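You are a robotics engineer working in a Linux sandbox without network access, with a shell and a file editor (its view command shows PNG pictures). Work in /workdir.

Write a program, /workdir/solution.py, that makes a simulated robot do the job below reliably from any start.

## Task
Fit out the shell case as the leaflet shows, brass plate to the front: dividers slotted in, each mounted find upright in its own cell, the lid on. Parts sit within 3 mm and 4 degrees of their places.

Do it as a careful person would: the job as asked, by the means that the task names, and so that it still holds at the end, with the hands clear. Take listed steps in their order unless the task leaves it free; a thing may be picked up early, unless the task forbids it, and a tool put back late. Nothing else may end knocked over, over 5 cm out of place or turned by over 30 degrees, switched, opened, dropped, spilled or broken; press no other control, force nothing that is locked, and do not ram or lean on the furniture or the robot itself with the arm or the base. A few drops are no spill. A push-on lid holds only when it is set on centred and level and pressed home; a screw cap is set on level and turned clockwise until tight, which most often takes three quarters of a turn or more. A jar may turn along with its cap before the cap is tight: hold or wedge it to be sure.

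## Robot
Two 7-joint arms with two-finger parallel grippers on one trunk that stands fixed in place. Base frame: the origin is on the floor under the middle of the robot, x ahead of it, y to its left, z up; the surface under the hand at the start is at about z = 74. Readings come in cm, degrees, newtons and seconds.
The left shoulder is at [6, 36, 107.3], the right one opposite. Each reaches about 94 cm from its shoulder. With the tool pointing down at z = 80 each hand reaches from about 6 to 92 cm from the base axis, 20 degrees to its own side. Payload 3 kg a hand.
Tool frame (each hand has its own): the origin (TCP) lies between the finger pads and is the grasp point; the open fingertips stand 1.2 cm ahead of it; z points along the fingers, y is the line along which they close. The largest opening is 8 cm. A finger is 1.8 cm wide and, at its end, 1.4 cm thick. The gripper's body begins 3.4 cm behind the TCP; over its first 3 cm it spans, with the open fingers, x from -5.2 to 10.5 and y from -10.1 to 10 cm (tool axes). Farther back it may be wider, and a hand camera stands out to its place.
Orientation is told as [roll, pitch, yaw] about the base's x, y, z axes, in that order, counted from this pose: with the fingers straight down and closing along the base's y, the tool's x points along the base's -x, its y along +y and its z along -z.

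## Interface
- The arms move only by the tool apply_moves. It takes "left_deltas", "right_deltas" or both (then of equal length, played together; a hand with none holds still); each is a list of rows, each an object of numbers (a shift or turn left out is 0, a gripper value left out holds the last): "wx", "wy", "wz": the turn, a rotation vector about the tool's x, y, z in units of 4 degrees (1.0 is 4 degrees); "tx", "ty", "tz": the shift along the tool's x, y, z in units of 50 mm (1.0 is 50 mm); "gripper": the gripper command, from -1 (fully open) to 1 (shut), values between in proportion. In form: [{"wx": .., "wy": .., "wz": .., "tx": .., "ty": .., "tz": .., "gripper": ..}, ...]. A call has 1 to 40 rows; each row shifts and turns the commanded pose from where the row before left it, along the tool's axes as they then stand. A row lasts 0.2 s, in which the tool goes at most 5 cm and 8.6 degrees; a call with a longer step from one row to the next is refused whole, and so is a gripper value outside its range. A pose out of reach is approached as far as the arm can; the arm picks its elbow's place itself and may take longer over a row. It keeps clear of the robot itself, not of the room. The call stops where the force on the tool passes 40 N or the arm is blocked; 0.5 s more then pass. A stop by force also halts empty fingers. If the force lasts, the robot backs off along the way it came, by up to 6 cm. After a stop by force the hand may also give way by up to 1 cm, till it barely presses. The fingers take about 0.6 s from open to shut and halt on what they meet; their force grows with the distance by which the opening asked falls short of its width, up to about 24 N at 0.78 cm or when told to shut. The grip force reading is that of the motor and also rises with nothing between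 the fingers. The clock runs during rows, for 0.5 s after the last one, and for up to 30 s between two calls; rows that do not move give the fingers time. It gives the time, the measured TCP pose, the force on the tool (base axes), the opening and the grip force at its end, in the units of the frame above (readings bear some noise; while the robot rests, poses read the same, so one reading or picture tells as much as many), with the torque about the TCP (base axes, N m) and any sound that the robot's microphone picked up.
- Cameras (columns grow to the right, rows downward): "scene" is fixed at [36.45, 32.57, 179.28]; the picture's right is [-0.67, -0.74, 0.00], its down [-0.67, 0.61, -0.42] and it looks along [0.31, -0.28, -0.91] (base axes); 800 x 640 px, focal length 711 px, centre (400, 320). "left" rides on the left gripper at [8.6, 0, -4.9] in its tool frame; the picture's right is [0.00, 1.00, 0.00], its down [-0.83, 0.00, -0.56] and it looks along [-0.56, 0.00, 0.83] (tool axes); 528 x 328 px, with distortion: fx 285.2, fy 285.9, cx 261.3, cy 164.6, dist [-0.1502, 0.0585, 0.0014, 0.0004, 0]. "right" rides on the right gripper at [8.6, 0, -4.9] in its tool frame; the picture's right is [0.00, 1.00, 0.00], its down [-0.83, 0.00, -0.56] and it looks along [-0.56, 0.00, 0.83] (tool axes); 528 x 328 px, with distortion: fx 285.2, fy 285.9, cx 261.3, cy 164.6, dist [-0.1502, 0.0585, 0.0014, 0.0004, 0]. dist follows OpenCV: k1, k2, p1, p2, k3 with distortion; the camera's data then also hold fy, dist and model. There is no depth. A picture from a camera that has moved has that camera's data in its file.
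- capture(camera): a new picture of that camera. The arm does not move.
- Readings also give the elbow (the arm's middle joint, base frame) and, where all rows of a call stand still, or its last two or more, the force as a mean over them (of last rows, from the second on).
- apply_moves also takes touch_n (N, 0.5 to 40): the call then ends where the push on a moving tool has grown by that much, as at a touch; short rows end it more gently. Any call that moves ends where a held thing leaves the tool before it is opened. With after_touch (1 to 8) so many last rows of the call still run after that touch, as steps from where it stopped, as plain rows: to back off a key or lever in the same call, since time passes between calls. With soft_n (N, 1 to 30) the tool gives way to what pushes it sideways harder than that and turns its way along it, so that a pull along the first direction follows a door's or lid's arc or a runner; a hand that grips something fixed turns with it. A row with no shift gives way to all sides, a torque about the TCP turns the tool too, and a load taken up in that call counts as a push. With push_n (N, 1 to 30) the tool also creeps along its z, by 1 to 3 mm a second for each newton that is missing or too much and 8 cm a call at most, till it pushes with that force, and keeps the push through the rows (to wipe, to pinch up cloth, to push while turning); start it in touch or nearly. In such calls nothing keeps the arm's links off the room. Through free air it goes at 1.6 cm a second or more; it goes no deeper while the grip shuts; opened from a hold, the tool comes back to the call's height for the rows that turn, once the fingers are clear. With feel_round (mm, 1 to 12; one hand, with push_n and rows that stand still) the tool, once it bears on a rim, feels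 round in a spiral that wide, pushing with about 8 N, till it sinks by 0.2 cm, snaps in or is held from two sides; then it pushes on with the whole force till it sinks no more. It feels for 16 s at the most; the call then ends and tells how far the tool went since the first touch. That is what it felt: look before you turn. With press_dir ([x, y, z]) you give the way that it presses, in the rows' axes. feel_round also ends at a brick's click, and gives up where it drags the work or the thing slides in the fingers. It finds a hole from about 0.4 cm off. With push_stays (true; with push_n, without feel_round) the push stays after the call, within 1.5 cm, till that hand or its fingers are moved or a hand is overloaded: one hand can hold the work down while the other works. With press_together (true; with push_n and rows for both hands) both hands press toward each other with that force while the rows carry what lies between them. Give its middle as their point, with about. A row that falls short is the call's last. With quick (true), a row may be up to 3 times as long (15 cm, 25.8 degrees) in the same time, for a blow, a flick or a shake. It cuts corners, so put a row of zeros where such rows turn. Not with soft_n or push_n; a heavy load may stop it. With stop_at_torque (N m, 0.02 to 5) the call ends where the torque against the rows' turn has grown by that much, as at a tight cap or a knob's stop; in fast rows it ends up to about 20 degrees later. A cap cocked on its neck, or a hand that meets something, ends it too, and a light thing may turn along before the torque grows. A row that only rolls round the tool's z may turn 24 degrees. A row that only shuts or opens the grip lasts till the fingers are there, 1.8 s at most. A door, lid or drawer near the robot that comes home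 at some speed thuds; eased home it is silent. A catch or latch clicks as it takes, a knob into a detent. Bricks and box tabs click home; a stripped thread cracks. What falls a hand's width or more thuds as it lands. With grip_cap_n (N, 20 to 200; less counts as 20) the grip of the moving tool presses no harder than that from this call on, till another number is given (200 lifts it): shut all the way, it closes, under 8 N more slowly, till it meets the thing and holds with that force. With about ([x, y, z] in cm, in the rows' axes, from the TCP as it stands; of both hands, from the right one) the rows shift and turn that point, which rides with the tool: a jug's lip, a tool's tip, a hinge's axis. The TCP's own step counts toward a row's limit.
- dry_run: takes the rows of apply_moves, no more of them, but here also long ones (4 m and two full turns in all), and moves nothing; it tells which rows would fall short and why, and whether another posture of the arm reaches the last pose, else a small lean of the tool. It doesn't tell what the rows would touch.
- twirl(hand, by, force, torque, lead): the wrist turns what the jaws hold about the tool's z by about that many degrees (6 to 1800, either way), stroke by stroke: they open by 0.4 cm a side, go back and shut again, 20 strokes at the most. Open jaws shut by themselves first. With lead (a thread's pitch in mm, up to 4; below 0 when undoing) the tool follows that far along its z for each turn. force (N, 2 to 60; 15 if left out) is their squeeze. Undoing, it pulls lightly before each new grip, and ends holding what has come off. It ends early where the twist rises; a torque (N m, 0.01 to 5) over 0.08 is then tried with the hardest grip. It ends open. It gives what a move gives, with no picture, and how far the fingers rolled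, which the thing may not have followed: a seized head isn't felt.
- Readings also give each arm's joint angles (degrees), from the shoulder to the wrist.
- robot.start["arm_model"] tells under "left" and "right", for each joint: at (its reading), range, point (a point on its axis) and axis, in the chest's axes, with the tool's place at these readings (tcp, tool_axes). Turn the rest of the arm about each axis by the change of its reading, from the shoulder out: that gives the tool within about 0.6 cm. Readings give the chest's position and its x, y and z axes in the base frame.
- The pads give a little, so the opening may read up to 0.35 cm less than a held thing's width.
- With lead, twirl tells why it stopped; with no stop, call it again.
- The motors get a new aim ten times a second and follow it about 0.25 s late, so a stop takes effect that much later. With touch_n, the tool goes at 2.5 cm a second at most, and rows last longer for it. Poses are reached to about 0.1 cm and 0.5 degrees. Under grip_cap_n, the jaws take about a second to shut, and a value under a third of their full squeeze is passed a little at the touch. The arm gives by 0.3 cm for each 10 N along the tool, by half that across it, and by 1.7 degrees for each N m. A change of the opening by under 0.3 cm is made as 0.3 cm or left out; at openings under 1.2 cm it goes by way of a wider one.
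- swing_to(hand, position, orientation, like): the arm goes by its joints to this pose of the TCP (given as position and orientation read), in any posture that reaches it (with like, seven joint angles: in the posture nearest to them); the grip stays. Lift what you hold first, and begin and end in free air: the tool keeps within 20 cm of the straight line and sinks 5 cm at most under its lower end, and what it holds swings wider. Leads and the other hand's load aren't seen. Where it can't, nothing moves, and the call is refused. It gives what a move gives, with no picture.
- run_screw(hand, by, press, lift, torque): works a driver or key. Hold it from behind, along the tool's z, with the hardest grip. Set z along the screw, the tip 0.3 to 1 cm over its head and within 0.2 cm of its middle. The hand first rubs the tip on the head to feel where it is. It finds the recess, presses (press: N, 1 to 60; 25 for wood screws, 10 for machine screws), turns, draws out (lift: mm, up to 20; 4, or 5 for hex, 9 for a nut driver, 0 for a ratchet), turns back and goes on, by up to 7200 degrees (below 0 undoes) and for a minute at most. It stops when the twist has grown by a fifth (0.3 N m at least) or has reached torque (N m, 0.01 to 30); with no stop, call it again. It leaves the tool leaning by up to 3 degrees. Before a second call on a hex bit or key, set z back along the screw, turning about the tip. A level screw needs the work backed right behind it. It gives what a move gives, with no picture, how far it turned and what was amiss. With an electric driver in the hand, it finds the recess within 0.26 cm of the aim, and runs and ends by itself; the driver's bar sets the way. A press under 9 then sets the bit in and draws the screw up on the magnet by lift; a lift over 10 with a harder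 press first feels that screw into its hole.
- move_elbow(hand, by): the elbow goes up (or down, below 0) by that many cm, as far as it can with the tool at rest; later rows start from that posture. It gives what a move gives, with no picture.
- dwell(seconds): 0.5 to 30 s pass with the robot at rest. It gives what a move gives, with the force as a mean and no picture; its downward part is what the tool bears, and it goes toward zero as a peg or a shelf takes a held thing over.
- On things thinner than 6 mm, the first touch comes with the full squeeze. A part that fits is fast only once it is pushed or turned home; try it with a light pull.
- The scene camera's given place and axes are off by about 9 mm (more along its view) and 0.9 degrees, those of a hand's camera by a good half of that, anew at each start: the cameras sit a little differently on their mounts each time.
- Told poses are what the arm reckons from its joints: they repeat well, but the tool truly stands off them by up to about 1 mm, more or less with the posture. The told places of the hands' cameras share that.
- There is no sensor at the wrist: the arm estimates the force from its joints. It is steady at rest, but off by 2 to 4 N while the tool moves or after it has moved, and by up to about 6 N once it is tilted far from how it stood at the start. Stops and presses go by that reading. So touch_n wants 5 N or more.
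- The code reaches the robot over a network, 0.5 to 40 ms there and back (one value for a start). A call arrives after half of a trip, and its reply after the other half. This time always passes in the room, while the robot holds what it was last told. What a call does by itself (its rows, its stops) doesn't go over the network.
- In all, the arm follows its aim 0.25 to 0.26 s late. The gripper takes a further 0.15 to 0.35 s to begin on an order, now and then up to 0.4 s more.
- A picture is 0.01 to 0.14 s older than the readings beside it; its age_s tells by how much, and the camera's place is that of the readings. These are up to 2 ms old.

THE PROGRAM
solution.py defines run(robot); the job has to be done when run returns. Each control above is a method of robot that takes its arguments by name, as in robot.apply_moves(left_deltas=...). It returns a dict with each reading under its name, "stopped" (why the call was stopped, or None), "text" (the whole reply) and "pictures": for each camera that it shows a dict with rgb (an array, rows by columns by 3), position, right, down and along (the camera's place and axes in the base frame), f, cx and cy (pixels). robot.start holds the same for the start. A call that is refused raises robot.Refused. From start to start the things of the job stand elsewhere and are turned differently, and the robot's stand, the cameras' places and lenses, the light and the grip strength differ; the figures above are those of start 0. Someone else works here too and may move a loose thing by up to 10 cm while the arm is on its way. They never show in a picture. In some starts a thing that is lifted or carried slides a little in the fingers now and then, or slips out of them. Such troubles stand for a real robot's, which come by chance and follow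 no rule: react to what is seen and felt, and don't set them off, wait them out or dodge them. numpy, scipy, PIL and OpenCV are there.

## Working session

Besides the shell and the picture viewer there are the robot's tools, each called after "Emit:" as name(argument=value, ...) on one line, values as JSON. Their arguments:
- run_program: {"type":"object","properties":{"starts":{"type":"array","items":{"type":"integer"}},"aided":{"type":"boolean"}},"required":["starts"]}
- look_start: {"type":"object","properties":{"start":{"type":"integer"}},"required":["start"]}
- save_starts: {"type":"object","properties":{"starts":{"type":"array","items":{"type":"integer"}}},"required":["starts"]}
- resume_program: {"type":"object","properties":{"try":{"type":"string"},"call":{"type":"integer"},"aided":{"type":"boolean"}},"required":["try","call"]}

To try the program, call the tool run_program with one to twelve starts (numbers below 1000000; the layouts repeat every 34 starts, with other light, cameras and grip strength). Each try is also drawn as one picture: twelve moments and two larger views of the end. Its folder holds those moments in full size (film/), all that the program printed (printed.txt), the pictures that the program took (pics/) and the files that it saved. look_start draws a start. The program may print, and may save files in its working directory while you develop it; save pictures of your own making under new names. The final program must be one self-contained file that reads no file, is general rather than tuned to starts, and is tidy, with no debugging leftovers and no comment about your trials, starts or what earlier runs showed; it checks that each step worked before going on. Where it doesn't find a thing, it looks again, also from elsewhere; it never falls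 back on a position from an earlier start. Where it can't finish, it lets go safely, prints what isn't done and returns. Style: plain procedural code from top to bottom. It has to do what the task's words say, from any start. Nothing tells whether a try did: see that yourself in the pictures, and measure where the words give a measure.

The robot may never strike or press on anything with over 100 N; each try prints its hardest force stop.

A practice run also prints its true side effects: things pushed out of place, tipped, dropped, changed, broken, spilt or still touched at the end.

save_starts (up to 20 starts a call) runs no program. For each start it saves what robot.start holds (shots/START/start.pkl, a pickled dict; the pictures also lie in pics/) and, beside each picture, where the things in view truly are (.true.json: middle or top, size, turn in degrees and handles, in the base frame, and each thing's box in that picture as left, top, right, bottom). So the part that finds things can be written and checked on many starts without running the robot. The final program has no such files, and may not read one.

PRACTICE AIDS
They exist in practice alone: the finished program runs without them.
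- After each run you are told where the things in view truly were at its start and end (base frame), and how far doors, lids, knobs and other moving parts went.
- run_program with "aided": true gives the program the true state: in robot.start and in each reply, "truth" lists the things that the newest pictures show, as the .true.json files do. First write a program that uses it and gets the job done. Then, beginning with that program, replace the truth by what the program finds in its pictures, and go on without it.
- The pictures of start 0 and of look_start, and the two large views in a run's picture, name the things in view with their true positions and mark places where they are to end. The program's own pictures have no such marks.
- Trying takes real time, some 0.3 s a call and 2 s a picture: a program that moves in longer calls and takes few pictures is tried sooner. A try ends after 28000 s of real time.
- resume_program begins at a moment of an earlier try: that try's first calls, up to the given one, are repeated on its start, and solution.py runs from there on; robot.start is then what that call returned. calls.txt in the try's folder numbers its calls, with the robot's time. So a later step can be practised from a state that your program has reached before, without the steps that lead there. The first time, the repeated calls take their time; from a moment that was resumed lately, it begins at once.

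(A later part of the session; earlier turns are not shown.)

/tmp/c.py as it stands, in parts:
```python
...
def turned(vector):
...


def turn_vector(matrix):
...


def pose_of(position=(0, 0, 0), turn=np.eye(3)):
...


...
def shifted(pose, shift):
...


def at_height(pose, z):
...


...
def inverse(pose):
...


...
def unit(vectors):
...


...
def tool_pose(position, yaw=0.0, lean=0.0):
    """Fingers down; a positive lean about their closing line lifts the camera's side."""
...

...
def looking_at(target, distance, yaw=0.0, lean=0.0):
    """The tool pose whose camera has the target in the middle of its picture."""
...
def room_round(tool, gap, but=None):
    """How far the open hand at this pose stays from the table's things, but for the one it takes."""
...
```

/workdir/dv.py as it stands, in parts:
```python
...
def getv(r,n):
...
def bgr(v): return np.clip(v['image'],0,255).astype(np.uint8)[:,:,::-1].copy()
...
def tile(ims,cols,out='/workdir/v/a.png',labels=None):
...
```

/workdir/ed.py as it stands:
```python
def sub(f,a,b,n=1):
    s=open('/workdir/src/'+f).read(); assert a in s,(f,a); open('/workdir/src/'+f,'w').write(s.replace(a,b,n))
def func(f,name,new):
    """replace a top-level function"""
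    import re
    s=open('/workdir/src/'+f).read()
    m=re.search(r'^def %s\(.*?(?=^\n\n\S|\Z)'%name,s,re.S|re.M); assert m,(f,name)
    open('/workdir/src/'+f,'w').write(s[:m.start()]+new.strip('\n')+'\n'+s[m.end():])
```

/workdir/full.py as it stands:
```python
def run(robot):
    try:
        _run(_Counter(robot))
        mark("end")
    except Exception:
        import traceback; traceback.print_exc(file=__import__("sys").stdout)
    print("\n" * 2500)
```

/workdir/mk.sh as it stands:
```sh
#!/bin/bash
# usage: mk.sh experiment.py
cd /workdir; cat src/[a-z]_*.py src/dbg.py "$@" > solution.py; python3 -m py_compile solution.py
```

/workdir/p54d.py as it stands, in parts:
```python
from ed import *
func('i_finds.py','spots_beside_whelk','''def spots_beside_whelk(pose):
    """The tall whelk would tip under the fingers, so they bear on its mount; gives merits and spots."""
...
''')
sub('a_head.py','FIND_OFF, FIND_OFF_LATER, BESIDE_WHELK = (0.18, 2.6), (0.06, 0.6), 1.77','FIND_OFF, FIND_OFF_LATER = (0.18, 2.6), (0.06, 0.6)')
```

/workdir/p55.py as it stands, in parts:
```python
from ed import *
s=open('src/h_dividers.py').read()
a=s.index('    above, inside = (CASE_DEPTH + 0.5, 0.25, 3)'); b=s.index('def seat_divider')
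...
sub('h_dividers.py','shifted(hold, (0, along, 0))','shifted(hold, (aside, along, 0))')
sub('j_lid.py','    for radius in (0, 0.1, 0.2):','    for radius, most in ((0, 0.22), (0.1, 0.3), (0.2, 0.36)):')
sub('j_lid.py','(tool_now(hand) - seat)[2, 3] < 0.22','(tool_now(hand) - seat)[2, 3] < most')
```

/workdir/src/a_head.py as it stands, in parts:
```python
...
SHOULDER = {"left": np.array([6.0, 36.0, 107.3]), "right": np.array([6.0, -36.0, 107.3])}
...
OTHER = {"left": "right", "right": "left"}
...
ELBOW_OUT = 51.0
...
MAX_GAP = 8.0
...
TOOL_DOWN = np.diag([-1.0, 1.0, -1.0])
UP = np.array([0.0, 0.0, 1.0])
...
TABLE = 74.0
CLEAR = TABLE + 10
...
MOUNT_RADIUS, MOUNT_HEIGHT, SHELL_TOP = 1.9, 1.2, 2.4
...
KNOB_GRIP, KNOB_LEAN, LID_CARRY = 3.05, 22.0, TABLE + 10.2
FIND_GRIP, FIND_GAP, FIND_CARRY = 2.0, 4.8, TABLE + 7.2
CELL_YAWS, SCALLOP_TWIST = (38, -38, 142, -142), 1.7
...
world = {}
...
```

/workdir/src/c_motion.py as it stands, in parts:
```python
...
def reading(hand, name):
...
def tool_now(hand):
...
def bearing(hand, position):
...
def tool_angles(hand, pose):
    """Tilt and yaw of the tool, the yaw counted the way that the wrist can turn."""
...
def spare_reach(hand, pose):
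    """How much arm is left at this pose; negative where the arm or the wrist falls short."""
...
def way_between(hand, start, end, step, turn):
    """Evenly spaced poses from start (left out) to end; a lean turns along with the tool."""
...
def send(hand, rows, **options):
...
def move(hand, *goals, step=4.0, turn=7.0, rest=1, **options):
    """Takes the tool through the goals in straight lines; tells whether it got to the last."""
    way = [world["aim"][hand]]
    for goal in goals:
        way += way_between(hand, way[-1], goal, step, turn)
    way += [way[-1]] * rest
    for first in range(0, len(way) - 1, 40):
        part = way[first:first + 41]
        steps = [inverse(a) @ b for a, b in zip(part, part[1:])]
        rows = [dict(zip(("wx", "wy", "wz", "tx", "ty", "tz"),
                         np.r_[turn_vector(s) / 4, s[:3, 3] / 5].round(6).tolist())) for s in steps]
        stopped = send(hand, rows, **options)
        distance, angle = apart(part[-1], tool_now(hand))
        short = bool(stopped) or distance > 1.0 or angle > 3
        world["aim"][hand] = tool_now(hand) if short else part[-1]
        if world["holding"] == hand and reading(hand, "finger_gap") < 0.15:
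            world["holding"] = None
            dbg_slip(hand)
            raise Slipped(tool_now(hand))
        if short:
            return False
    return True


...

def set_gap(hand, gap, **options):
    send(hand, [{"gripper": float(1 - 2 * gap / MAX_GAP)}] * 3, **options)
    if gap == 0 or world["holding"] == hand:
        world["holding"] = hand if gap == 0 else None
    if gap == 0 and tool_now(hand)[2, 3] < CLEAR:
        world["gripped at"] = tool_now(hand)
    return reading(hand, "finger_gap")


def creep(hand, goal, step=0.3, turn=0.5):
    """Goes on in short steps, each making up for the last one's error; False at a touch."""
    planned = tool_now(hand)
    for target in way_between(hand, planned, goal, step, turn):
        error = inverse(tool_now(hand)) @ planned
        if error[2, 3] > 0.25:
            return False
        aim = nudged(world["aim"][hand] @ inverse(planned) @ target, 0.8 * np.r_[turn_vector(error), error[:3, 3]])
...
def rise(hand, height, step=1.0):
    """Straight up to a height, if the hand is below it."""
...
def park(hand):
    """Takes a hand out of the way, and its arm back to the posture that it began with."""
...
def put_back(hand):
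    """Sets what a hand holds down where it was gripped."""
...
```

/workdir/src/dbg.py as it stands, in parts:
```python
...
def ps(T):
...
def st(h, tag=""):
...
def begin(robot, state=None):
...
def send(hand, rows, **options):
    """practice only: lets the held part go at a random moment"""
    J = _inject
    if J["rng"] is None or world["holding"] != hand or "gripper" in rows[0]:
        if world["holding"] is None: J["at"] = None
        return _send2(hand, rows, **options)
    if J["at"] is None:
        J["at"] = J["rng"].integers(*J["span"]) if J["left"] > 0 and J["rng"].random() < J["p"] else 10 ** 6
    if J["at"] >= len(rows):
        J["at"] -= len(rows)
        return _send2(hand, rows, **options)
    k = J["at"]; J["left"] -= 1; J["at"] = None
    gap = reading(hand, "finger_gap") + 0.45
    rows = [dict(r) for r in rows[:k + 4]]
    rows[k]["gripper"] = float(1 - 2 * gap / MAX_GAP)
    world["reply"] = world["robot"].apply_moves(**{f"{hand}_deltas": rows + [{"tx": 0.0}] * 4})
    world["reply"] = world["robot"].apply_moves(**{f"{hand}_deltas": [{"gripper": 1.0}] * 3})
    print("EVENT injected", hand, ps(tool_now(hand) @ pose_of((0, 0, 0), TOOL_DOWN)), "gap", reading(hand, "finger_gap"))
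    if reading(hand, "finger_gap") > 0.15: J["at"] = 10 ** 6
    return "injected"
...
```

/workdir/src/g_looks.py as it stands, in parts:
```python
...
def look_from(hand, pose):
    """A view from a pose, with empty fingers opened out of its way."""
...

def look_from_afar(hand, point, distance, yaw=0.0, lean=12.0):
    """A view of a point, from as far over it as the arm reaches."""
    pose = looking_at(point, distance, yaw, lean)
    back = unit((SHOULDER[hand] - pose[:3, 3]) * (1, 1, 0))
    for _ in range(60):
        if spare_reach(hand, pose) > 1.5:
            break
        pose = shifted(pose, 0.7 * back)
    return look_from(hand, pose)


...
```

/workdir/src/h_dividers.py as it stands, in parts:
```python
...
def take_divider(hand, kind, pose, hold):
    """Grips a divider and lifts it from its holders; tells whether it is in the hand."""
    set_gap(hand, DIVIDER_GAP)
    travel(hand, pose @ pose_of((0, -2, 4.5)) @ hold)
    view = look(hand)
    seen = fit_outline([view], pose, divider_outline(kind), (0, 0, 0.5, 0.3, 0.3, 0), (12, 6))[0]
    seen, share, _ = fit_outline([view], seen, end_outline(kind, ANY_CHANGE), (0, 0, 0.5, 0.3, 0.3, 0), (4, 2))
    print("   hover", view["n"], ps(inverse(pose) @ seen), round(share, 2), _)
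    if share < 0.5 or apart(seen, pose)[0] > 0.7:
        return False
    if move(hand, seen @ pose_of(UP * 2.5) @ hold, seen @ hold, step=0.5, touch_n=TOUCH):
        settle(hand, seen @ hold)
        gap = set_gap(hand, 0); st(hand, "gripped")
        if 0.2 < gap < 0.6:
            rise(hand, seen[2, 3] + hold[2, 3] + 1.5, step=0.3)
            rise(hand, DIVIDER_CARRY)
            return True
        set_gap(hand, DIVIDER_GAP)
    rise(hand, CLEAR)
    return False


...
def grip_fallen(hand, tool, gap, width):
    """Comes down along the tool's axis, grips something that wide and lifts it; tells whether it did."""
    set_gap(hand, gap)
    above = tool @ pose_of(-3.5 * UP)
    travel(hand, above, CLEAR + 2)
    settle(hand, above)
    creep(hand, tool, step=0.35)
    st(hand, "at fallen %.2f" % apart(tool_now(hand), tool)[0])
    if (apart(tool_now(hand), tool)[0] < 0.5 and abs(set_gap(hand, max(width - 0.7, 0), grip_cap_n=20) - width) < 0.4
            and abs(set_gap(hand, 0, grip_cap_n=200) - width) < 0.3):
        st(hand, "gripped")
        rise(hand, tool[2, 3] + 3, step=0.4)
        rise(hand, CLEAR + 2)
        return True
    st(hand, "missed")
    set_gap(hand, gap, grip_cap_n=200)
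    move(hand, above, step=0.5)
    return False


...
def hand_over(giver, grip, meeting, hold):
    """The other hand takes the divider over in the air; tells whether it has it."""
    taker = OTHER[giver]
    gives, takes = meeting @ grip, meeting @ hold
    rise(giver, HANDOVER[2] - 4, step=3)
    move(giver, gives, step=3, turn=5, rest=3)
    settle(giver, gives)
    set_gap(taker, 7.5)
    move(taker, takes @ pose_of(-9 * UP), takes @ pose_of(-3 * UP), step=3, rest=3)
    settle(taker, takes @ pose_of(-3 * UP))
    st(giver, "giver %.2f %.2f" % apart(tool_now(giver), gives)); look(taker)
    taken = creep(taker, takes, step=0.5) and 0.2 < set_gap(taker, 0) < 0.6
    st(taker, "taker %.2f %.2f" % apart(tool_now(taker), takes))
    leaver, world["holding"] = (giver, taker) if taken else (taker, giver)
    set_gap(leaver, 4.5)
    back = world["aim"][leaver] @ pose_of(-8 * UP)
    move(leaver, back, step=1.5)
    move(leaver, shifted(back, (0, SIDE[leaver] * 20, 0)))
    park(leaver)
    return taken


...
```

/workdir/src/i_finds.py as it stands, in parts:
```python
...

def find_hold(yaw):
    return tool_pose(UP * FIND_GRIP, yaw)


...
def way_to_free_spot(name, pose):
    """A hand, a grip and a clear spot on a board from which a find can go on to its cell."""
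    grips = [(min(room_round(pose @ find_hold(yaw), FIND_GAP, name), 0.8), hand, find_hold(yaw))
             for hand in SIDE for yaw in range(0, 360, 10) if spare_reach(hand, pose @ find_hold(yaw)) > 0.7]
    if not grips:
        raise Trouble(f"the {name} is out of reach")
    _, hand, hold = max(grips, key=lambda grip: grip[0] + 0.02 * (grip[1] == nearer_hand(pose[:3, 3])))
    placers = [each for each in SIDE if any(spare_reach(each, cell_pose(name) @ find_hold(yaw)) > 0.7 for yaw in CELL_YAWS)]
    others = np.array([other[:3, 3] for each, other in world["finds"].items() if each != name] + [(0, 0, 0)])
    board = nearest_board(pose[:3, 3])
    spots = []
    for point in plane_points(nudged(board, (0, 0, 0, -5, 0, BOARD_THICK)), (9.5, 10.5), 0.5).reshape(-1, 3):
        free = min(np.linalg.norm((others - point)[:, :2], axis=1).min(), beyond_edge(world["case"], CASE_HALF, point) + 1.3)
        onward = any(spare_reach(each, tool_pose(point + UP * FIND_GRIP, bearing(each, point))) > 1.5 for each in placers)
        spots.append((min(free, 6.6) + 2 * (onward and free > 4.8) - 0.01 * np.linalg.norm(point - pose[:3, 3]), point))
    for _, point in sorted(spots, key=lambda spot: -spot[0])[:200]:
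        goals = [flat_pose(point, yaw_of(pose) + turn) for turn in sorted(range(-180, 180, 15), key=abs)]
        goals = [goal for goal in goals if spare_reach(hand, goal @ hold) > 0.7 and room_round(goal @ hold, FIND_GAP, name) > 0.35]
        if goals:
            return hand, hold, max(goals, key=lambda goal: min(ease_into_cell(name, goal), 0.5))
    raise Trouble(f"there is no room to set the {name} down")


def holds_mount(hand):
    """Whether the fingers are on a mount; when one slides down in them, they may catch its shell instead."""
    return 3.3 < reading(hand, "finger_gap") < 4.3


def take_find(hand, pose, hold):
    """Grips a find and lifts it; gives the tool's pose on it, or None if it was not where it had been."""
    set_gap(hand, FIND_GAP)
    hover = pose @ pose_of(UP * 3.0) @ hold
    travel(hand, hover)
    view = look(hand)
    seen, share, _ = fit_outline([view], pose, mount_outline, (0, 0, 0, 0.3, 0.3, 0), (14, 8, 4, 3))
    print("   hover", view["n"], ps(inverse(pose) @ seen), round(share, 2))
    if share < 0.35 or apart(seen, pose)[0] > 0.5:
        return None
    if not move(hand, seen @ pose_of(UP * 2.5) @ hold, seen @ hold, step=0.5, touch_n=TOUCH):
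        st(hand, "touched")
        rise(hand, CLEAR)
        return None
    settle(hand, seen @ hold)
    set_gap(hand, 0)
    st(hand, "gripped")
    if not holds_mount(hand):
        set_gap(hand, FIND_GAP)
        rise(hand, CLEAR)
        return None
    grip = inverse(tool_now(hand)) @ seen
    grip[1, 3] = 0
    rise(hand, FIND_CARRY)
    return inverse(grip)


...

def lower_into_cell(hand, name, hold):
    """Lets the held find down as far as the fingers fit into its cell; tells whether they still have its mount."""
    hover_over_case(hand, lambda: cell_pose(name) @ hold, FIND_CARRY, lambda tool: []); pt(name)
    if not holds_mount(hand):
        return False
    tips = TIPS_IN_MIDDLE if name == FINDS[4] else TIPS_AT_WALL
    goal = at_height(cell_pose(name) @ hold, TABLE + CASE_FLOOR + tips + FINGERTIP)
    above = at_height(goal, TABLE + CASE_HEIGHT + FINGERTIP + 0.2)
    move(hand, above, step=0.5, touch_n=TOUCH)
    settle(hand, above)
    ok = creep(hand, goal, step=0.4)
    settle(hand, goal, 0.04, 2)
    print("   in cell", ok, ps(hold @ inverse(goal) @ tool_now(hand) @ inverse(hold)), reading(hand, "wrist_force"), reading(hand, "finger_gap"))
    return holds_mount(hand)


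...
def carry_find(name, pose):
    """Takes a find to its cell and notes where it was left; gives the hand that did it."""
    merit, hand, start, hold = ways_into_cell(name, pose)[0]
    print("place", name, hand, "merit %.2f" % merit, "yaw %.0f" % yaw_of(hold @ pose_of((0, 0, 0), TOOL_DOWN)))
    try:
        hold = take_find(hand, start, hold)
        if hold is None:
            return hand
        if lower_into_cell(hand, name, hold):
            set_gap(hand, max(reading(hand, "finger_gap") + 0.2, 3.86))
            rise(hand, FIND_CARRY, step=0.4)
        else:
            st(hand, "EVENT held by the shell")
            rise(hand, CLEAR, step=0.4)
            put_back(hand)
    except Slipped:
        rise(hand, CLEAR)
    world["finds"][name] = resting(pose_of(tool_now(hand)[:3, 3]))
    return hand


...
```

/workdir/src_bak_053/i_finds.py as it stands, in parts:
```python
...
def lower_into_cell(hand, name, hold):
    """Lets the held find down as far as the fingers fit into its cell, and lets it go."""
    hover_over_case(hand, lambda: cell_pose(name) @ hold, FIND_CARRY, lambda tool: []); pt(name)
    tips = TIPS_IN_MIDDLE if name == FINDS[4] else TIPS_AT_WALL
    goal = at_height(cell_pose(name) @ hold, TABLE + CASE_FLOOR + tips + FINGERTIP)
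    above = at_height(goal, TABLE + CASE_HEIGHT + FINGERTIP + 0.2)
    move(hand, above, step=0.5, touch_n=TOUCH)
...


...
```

```bash
cd /workdir && cat > p57.py <<'EOF'
from ed import *
func('c_motion.py','set_gap','''
def set_gap(hand, gap, **options):
    send(hand, [{"gripper": float(1 - 2 * gap / MAX_GAP)}] * 3, **options)
    if world["holding"] == hand:
        world["holding"] = None
    return reading(hand, "finger_gap")


def grasp(hand, gap=0.0, **options):
    """Closes the fingers toward a gap, on a part that is wider; gives the gap that they halt at."""
    width = set_gap(hand, gap, **options)
    world["holding"], world["empty gap"] = hand, gap
    if tool_now(hand)[2, 3] < CLEAR:
        world["gripped at"] = tool_now(hand)
    return width
''')
sub('c_motion.py','reading(hand, "finger_gap") < 0.15:','reading(hand, "finger_gap") < world["empty gap"] + 0.15:')
sub('h_dividers.py','gap = set_gap(hand, 0); st','gap = grasp(hand); st')
sub('h_dividers.py','abs(set_gap(hand, 0, grip_cap_n=200) - width)','abs(grasp(hand, grip_cap_n=200) - width)')
sub('h_dividers.py','0.2 < set_gap(taker, 0) < 0.6','0.2 < grasp(taker) < 0.6')
sub('j_lid.py','gap = set_gap(hand, 0); st','gap = grasp(hand); st')
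sub('a_head.py','FIND_GRIP, FIND_GAP, FIND_CARRY = 2.0, 4.8, TABLE + 7.2','FIND_GRIPS, FIND_GAP, FIND_SQUEEZE, FIND_CARRY = (1.45, 2.0), 4.8, 3.3, TABLE + 7.4')
func('i_finds.py','find_hold','''
def find_hold(yaw, height=FIND_GRIPS[0]):
    return tool_pose(UP * height, yaw)
''')
sub('i_finds.py','tool_pose(point + UP * FIND_GRIP, bearing(each, point))','pose_of(point) @ find_hold(bearing(each, point))')
sub('i_finds.py','''    grips = [(min(room_round(pose @ find_hold(yaw), FIND_GAP, name), 0.8), hand, find_hold(yaw))
             for hand in SIDE for yaw in range(0, 360, 10) if spare_reach(hand, pose @ find_hold(yaw)) > 0.7]
''','''    holds = [find_hold(yaw, height) for yaw in range(0, 360, 10) for height in FIND_GRIPS]
    grips = [(min(room_round(pose @ hold, FIND_GAP, name), 0.8) - hold[2, 3] / 2, hand, hold)
             for hand, hold in product(SIDE, holds) if spare_reach(hand, pose @ hold) > 0.7]
''')
s=open('src/i_finds.py').read()
a=s.index('def holds_mount'); b=s.index('def take_find')
open('src/i_finds.py','w').write(s[:a]+s[b:])
sub('i_finds.py','''    set_gap(hand, 0)
    st(hand, "gripped")
    if not holds_mount(hand):
''','''    width = grasp(hand, FIND_SQUEEZE)
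    st(hand, "gripped")
    if not FIND_SQUEEZE + 0.2 < width < 2 * MOUNT_RADIUS + 0.5:
''')
sub('i_finds.py','''into its cell; tells whether they still have its mount."""''','''into its cell, and lets it go."""''')
sub('i_finds.py','''    if not holds_mount(hand):
        return False
    tips =''','''    tips =''')
sub('i_finds.py','''    return holds_mount(hand)
''','''    set_gap(hand, max(reading(hand, "finger_gap") + 0.2, 3.86))
    rise(hand, FIND_CARRY, step=0.4)
''')
sub('i_finds.py','''        if lower_into_cell(hand, name, hold):
            set_gap(hand, max(reading(hand, "finger_gap") + 0.2, 3.86))
            rise(hand, FIND_CARRY, step=0.4)
        else:
            st(hand, "EVENT held by the shell")
            rise(hand, CLEAR, step=0.4)
            put_back(hand)
    except Slipped:
''','''        lower_into_cell(hand, name, hold)
    except Slipped:
        set_gap(hand, 3.9)
''')
sub('dbg.py','''    world["reply"] = world["robot"].apply_moves(**{f"{hand}_deltas": [{"gripper": 1.0}] * 3})''','''    world["reply"] = world["robot"].apply_moves(**{f"{hand}_deltas": [{"gripper": float(1 - 2 * world["empty gap"] / MAX_GAP)}] * 3})''')
sub('dbg.py','if reading(hand, "finger_gap") > 0.15: J','if reading(hand, "finger_gap") > world["empty gap"] + 0.15: J')
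EOF
PYTHONPATH=. python3 p57.py && grep -n "FIND_GRIP\b" src/*.py; cat e24.py
cat > e30.py <<'EOF'
def run(robot):
    begin(robot)
    h="right"
    print(reading(h,"joint angles"), reading(h,"elbow"), ps(tool_now(h) @ pose_of((0,0,0),TOOL_DOWN)))
    pose = pose_of((81.70,-36.77,74.54), turned((16.39,0.78,0)) @ turned(UP*-142.83))
    for yaw in range(0,360,30):
        goal = pose @ pose_of(UP*3) @ tool_pose(UP*2, yaw)
        start = world["aim"][h]
        way=[start]
        for g in (at_height(start, CLEAR), at_height(goal, CLEAR), goal): way += way_between(h, way[-1], g, 4, 7)
        steps = [inverse(a) @ b for a, b in zip(way, way[1:])]
        rows = [dict(zip(("wx", "wy", "wz", "tx", "ty", "tz"), np.r_[turn_vector(s) / 4, s[:3, 3] / 5].round(6).tolist())) for s in steps]
        r = robot.dry_run(right_deltas=rows[:40])
        print(yaw, "%.0f" % tool_angles(h, goal)[1], "%.1f" % spare_reach(h, goal), ["%.1f" % spare_reach(h,w) for w in way[::3]], r["text"][:300].replace("\n"," "))
EOF
./mk.sh e30.py
```

```text
def do_job():
    global grid_outline
    look_round(); tidy_finds(); mark("looked")
    draw_work_near(); mark("drawn")
    _inject.update(rng=np.random.default_rng(int(abs(world["case"][0, 3]) * 1e4) % 10000), p=1.0, span=(7, 19))
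    try:
        for slot in SLOTS:
            _inject["left"] = 1
            slot_divider(slot)
    except Trouble as t:
        print("Stopped:", t); let_go(); grid_outline = case_outline
    mark("slotted")
    put_case_back()
    _inject.update(left=1, span=(16, 30))
    put_lid_on(); mark("shut")
def put_work_back(): pass
```

Emit:
resume_program(try="055_start119", call=41)

```text
start 119: the program ran to its end; ended at 73 s after 12 calls; force stops 0; side effects: none; picture: runs/057_start119/film.png
truly, at the start (base frame, cm): long divider middle [81.2, 32.3, 76.1], turned -88.0 degrees; short divider middle [81.9, -22.9, 76.1], turned -87.0 degrees; long divider middle [86.0, 32.5, 76.1], turned -88.0 degrees; short divider middle [86.7, -22.7, 76.1], turned -87.0 degrees; mounted pink scallop middle [67.9, -31.3, 75.8], turned -87.0 degrees; mounted green sea glass middle [55.5, -15.1, 75.6], turned 78.0 degrees; mounted white sand dollar middle [75.1, -23.2, 75.7], turned -87.0 degrees; mounted brown cockle middle [56.6, -21.9, 75.9], turned -100.0 degrees; mounted orange starfish middle [74.7, -15.4, 75.8], turned -110.0 degrees; mounted purple scallop middle [81.7, -37.1, 75.5], turned 128.0 degrees; mounted blue sea glass middle [77.7, -28.9, 75.6], turned 170.0 degrees; mounted beige whelk middle [67.2, -15.7, 76.1], turned -41.0 degrees; mounted yellow cockle middle [66.6, -25.7, 75.9], turned 96.0 degrees; glazed case lid middle [66.2, 31.7, 76.5], turned -88.0 degrees; shell case middle [73.8, 4.5, 76.3], turned -90.0 degrees; case lid board middle [71.4, 31.9, 74.8], turned -88.0 degrees
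truly, at the end (base frame, cm): long divider middle [81.2, 32.3, 76.1], turned -88.0 degrees; short divider middle [81.9, -22.9, 76.1], turned -87.0 degrees; long divider middle [86.0, 32.5, 76.1], turned -88.0 degrees; short divider middle [86.7, -22.7, 76.1], turned -87.0 degrees; mounted pink scallop middle [67.9, -31.3, 75.8], turned -87.0 degrees; mounted green sea glass middle [55.5, -15.1, 75.6], turned 78.0 degrees; mounted white sand dollar middle [75.1, -23.2, 75.7], turned -87.0 degrees; mounted brown cockle middle [56.6, -21.9, 75.9], turned -100.0 degrees; mounted orange starfish middle [74.7, -15.4, 75.8], turned -110.0 degrees; mounted purple scallop middle [81.7, -37.1, 75.5], turned 128.0 degrees; mounted blue sea glass middle [77.7, -28.9, 75.6], turned 170.0 degrees; mounted beige whelk middle [67.2, -15.7, 76.1], turned -41.0 degrees; mounted yellow cockle middle [66.6, -25.7, 75.9], turned 96.0 degrees; glazed case lid middle [66.2, 31.7, 76.5], turned -88.0 degrees; mounted shell board middle [72.1, -23.3, 74.8], turned -87.0 degrees; shell case middle [73.8, 4.5, 76.3], turned -90.0 degrees
[-8.2, 63.2, 27.8, 63.2, -50.6, 69.3, -60.1] [37.69, -36.7, 114.99] [81.29 -31.01 81.22 | y 90.22 t -21.80 -0.18]
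0 217 -99.0 ['4.1', '6.6', '9.1', '10.4', '10.3', '8.8', '-99.0', '-99.0'] every row is in reach
30 -113 -99.0 ['4.1', '2.8', '0.8', '-0.7', '-1.7', '-2.0', '-1.6', '-0.8', '0.5', '2.0', '-99.0', '-99.0'] right hand would fall short: row 8, 9, 10, 11, 12, 13, 14, 15, 16, 17, 18, 19, 20, 21, 23, 25, 28 (row 8: the arm is stretched; short by 0.2 cm and 3.0 degrees; another posture of the arm reaches the last pose)
60 -83 3.8 ['4.1', '2.6', '0.3', '-1.3', '-2.1', '-1.9', '-0.9', '0.8', '2.8', '4.0'] right hand would fall short: row 7, 8, 9, 10, 11, 12, 13, 14, 15, 16, 17, 18, 19, 20, 21, 22, 23, 24, 26 (row 7: the arm is stretched; short by 0.2 cm and 3.0 degrees; another posture of the arm reaches the last pose)
90 -53 3.8 ['4.1', '2.4', '-0.0', '-1.4', '-1.7', '-0.9', '0.9', '3.3', '3.8'] right hand would fall short: row 7, 8, 9, 10, 11, 12, 13, 14, 15, 16, 18 (row 7: the arm is stretched; short by 0.4 cm and 7.0 degrees; another posture of the arm reaches the last pose)
120 -23 3.8 ['4.1', '2.3', '-0.0', '-0.9', '-0.4', '1.4', '4.2'] right hand would fall short: row 7, 8, 9, 10 (row 7: the arm is stretched; short by 0.5 cm and 7.0 degrees; another posture of the arm reaches the last pose)
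150 7 3.8 ['4.1', '2.3', '0.5', '0.5', '2.3', '4.0'] every row is in reach
180 37 3.8 ['4.1', '2.7', '1.9', '3.3', '3.8'] every row is in reach
210 67 3.8 ['4.1', '3.7', '3.7', '4.0'] every row is in reach
240 97 3.8 ['4.1', '5.3', '4.8', '3.8'] every row is in reach
270 127 3.8 ['4.1', '6.4', '6.9', '4.2'] every row is in reach
300 157 3.8 ['4.1', '6.8', '8.5', '7.6', '4.2'] every row is in reach
330 187 3.8 ['4.1', '6.8', '9.1', '9.6', '8.3', '5.4', '3.8'] every row is in reach
```

```bash
cd /workdir && cat > p57b.py <<'EOF'
from ed import *
func('c_motion.py','travel','''
def within_reach(hand, pose, spare):
    """The pose, drawn toward the shoulder till so much of the arm is left."""
    back = unit((SHOULDER[hand] - pose[:3, 3]) * (1, 1, 0))
    for _ in range(60):
        if not -99 < spare_reach(hand, pose) < spare:
            break
        pose = shifted(pose, 0.7 * back)
    return pose


def travel(hand, goal, height=CLEAR, step=4.0):
    """Up, over and down to a goal, with the other hand out of the way."""
    park(OTHER[hand])
    if world["holding"] != hand and SIDE[hand] * reading(hand, "elbow")[1] > ELBOW_OUT:
        park(hand)
    up, over = (at_height(pose, max(height, pose[2, 3])) for pose in (world["aim"][hand], goal))
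    between = [within_reach(hand, pose, 0.4) for pose in way_between(hand, up, over, 0.98 * step, 6.8)[:-1]]
    return move(hand, up, *between, over, goal, step=step, rest=3)
''')
func('g_looks.py','look_from_afar','''
def look_from_afar(hand, point, distance, yaw=0.0, lean=12.0):
    """A view of a point, from as far over it as the arm reaches."""
    return look_from(hand, within_reach(hand, looking_at(point, distance, yaw, lean), 1.5))
''')
sub('c_motion.py','''    for goal in goals:
        way += way_between(hand, way[-1], goal, step, turn)
''','''    for goal in goals:
        way += way_between(hand, way[-1], goal, step, turn) if goal is goals[-1] or not np.allclose(goal, way[-1]) else []
''')
EOF
PYTHONPATH=. python3 p57b.py; sed -n '/^def move/,/^def settle/p' src/c_motion.py
```

```text
def move(hand, *goals, step=4.0, turn=7.0, rest=1, **options):
    """Takes the tool through the goals in straight lines; tells whether it got to the last."""
    way = [world["aim"][hand]]
    for goal in goals:
        way += way_between(hand, way[-1], goal, step, turn) if goal is goals[-1] or not np.allclose(goal, way[-1]) else []
    way += [way[-1]] * rest
    for first in range(0, len(way) - 1, 40):
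        part = way[first:first + 41]
        steps = [inverse(a) @ b for a, b in zip(part, part[1:])]
        rows = [dict(zip(("wx", "wy", "wz", "tx", "ty", "tz"),
                         np.r_[turn_vector(s) / 4, s[:3, 3] / 5].round(6).tolist())) for s in steps]
        stopped = send(hand, rows, **options)
        distance, angle = apart(part[-1], tool_now(hand))
        short = bool(stopped) or distance > 1.0 or angle > 3
        world["aim"][hand] = tool_now(hand) if short else part[-1]
        if world["holding"] == hand and reading(hand, "finger_gap") < world["empty gap"] + 0.15:
            world["holding"] = None
            dbg_slip(hand)
            raise Slipped(tool_now(hand))
        if short:
            return False
    return True


def settle(hand, goal, within=0.05, tries=4):
```

```bash
cd /workdir && cat > p57c.py <<'EOF'
from ed import *
sub('c_motion.py',' if goal is goals[-1] or not np.allclose(goal, way[-1]) else []','')
EOF
PYTHONPATH=. python3 p57c.py; python3 - <<'EOF'
from dv import *
v=getv('runs/055_start118',99)
for t in world['truth']:
    if 'pink' in t['name']: print(t)
ims=[]
for r,n,name in (('runs/055_start118',100,'pink'),('runs/055_start118',101,'pink'),('runs/054_start103',90,'purple'),('runs/054_start103',91,'purple'),('runs/055_start113',68,'green'),('runs/055_start113',70,'green')):
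    v=getv(r,n); ims.append(bgr(v))
tile(ims,3)
EOF
```

```text
{'name': 'mounted pink scallop', 'centre': [65.1, -24.5, 75.7], 'size': [4.1, 3.8, 2.1], 'yaw': -101.0, 'tilt': 165, 'foot_top_z': [74.1, 77.3]}
```

View /workdir/v/a.png

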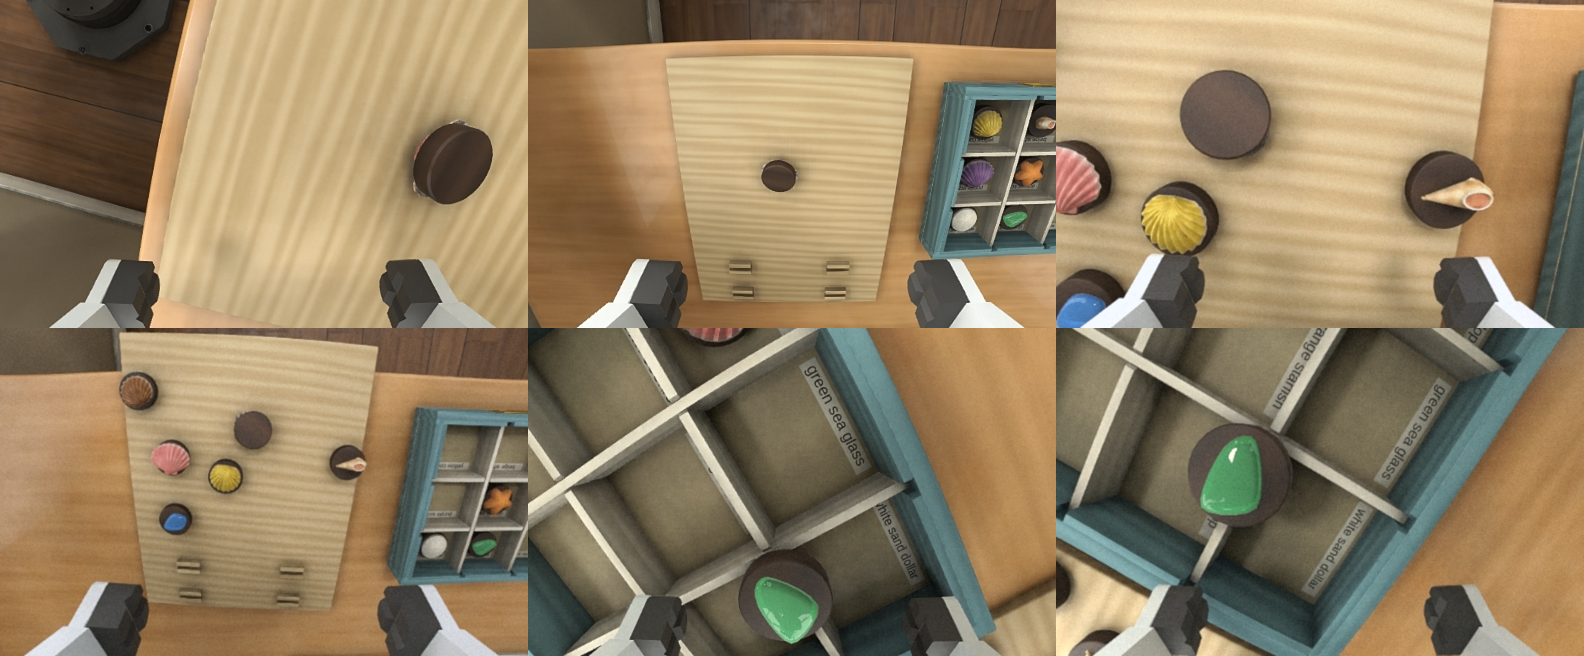

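```bash
cd /workdir && ./mk.sh full.py
```

```text
(no output)
```

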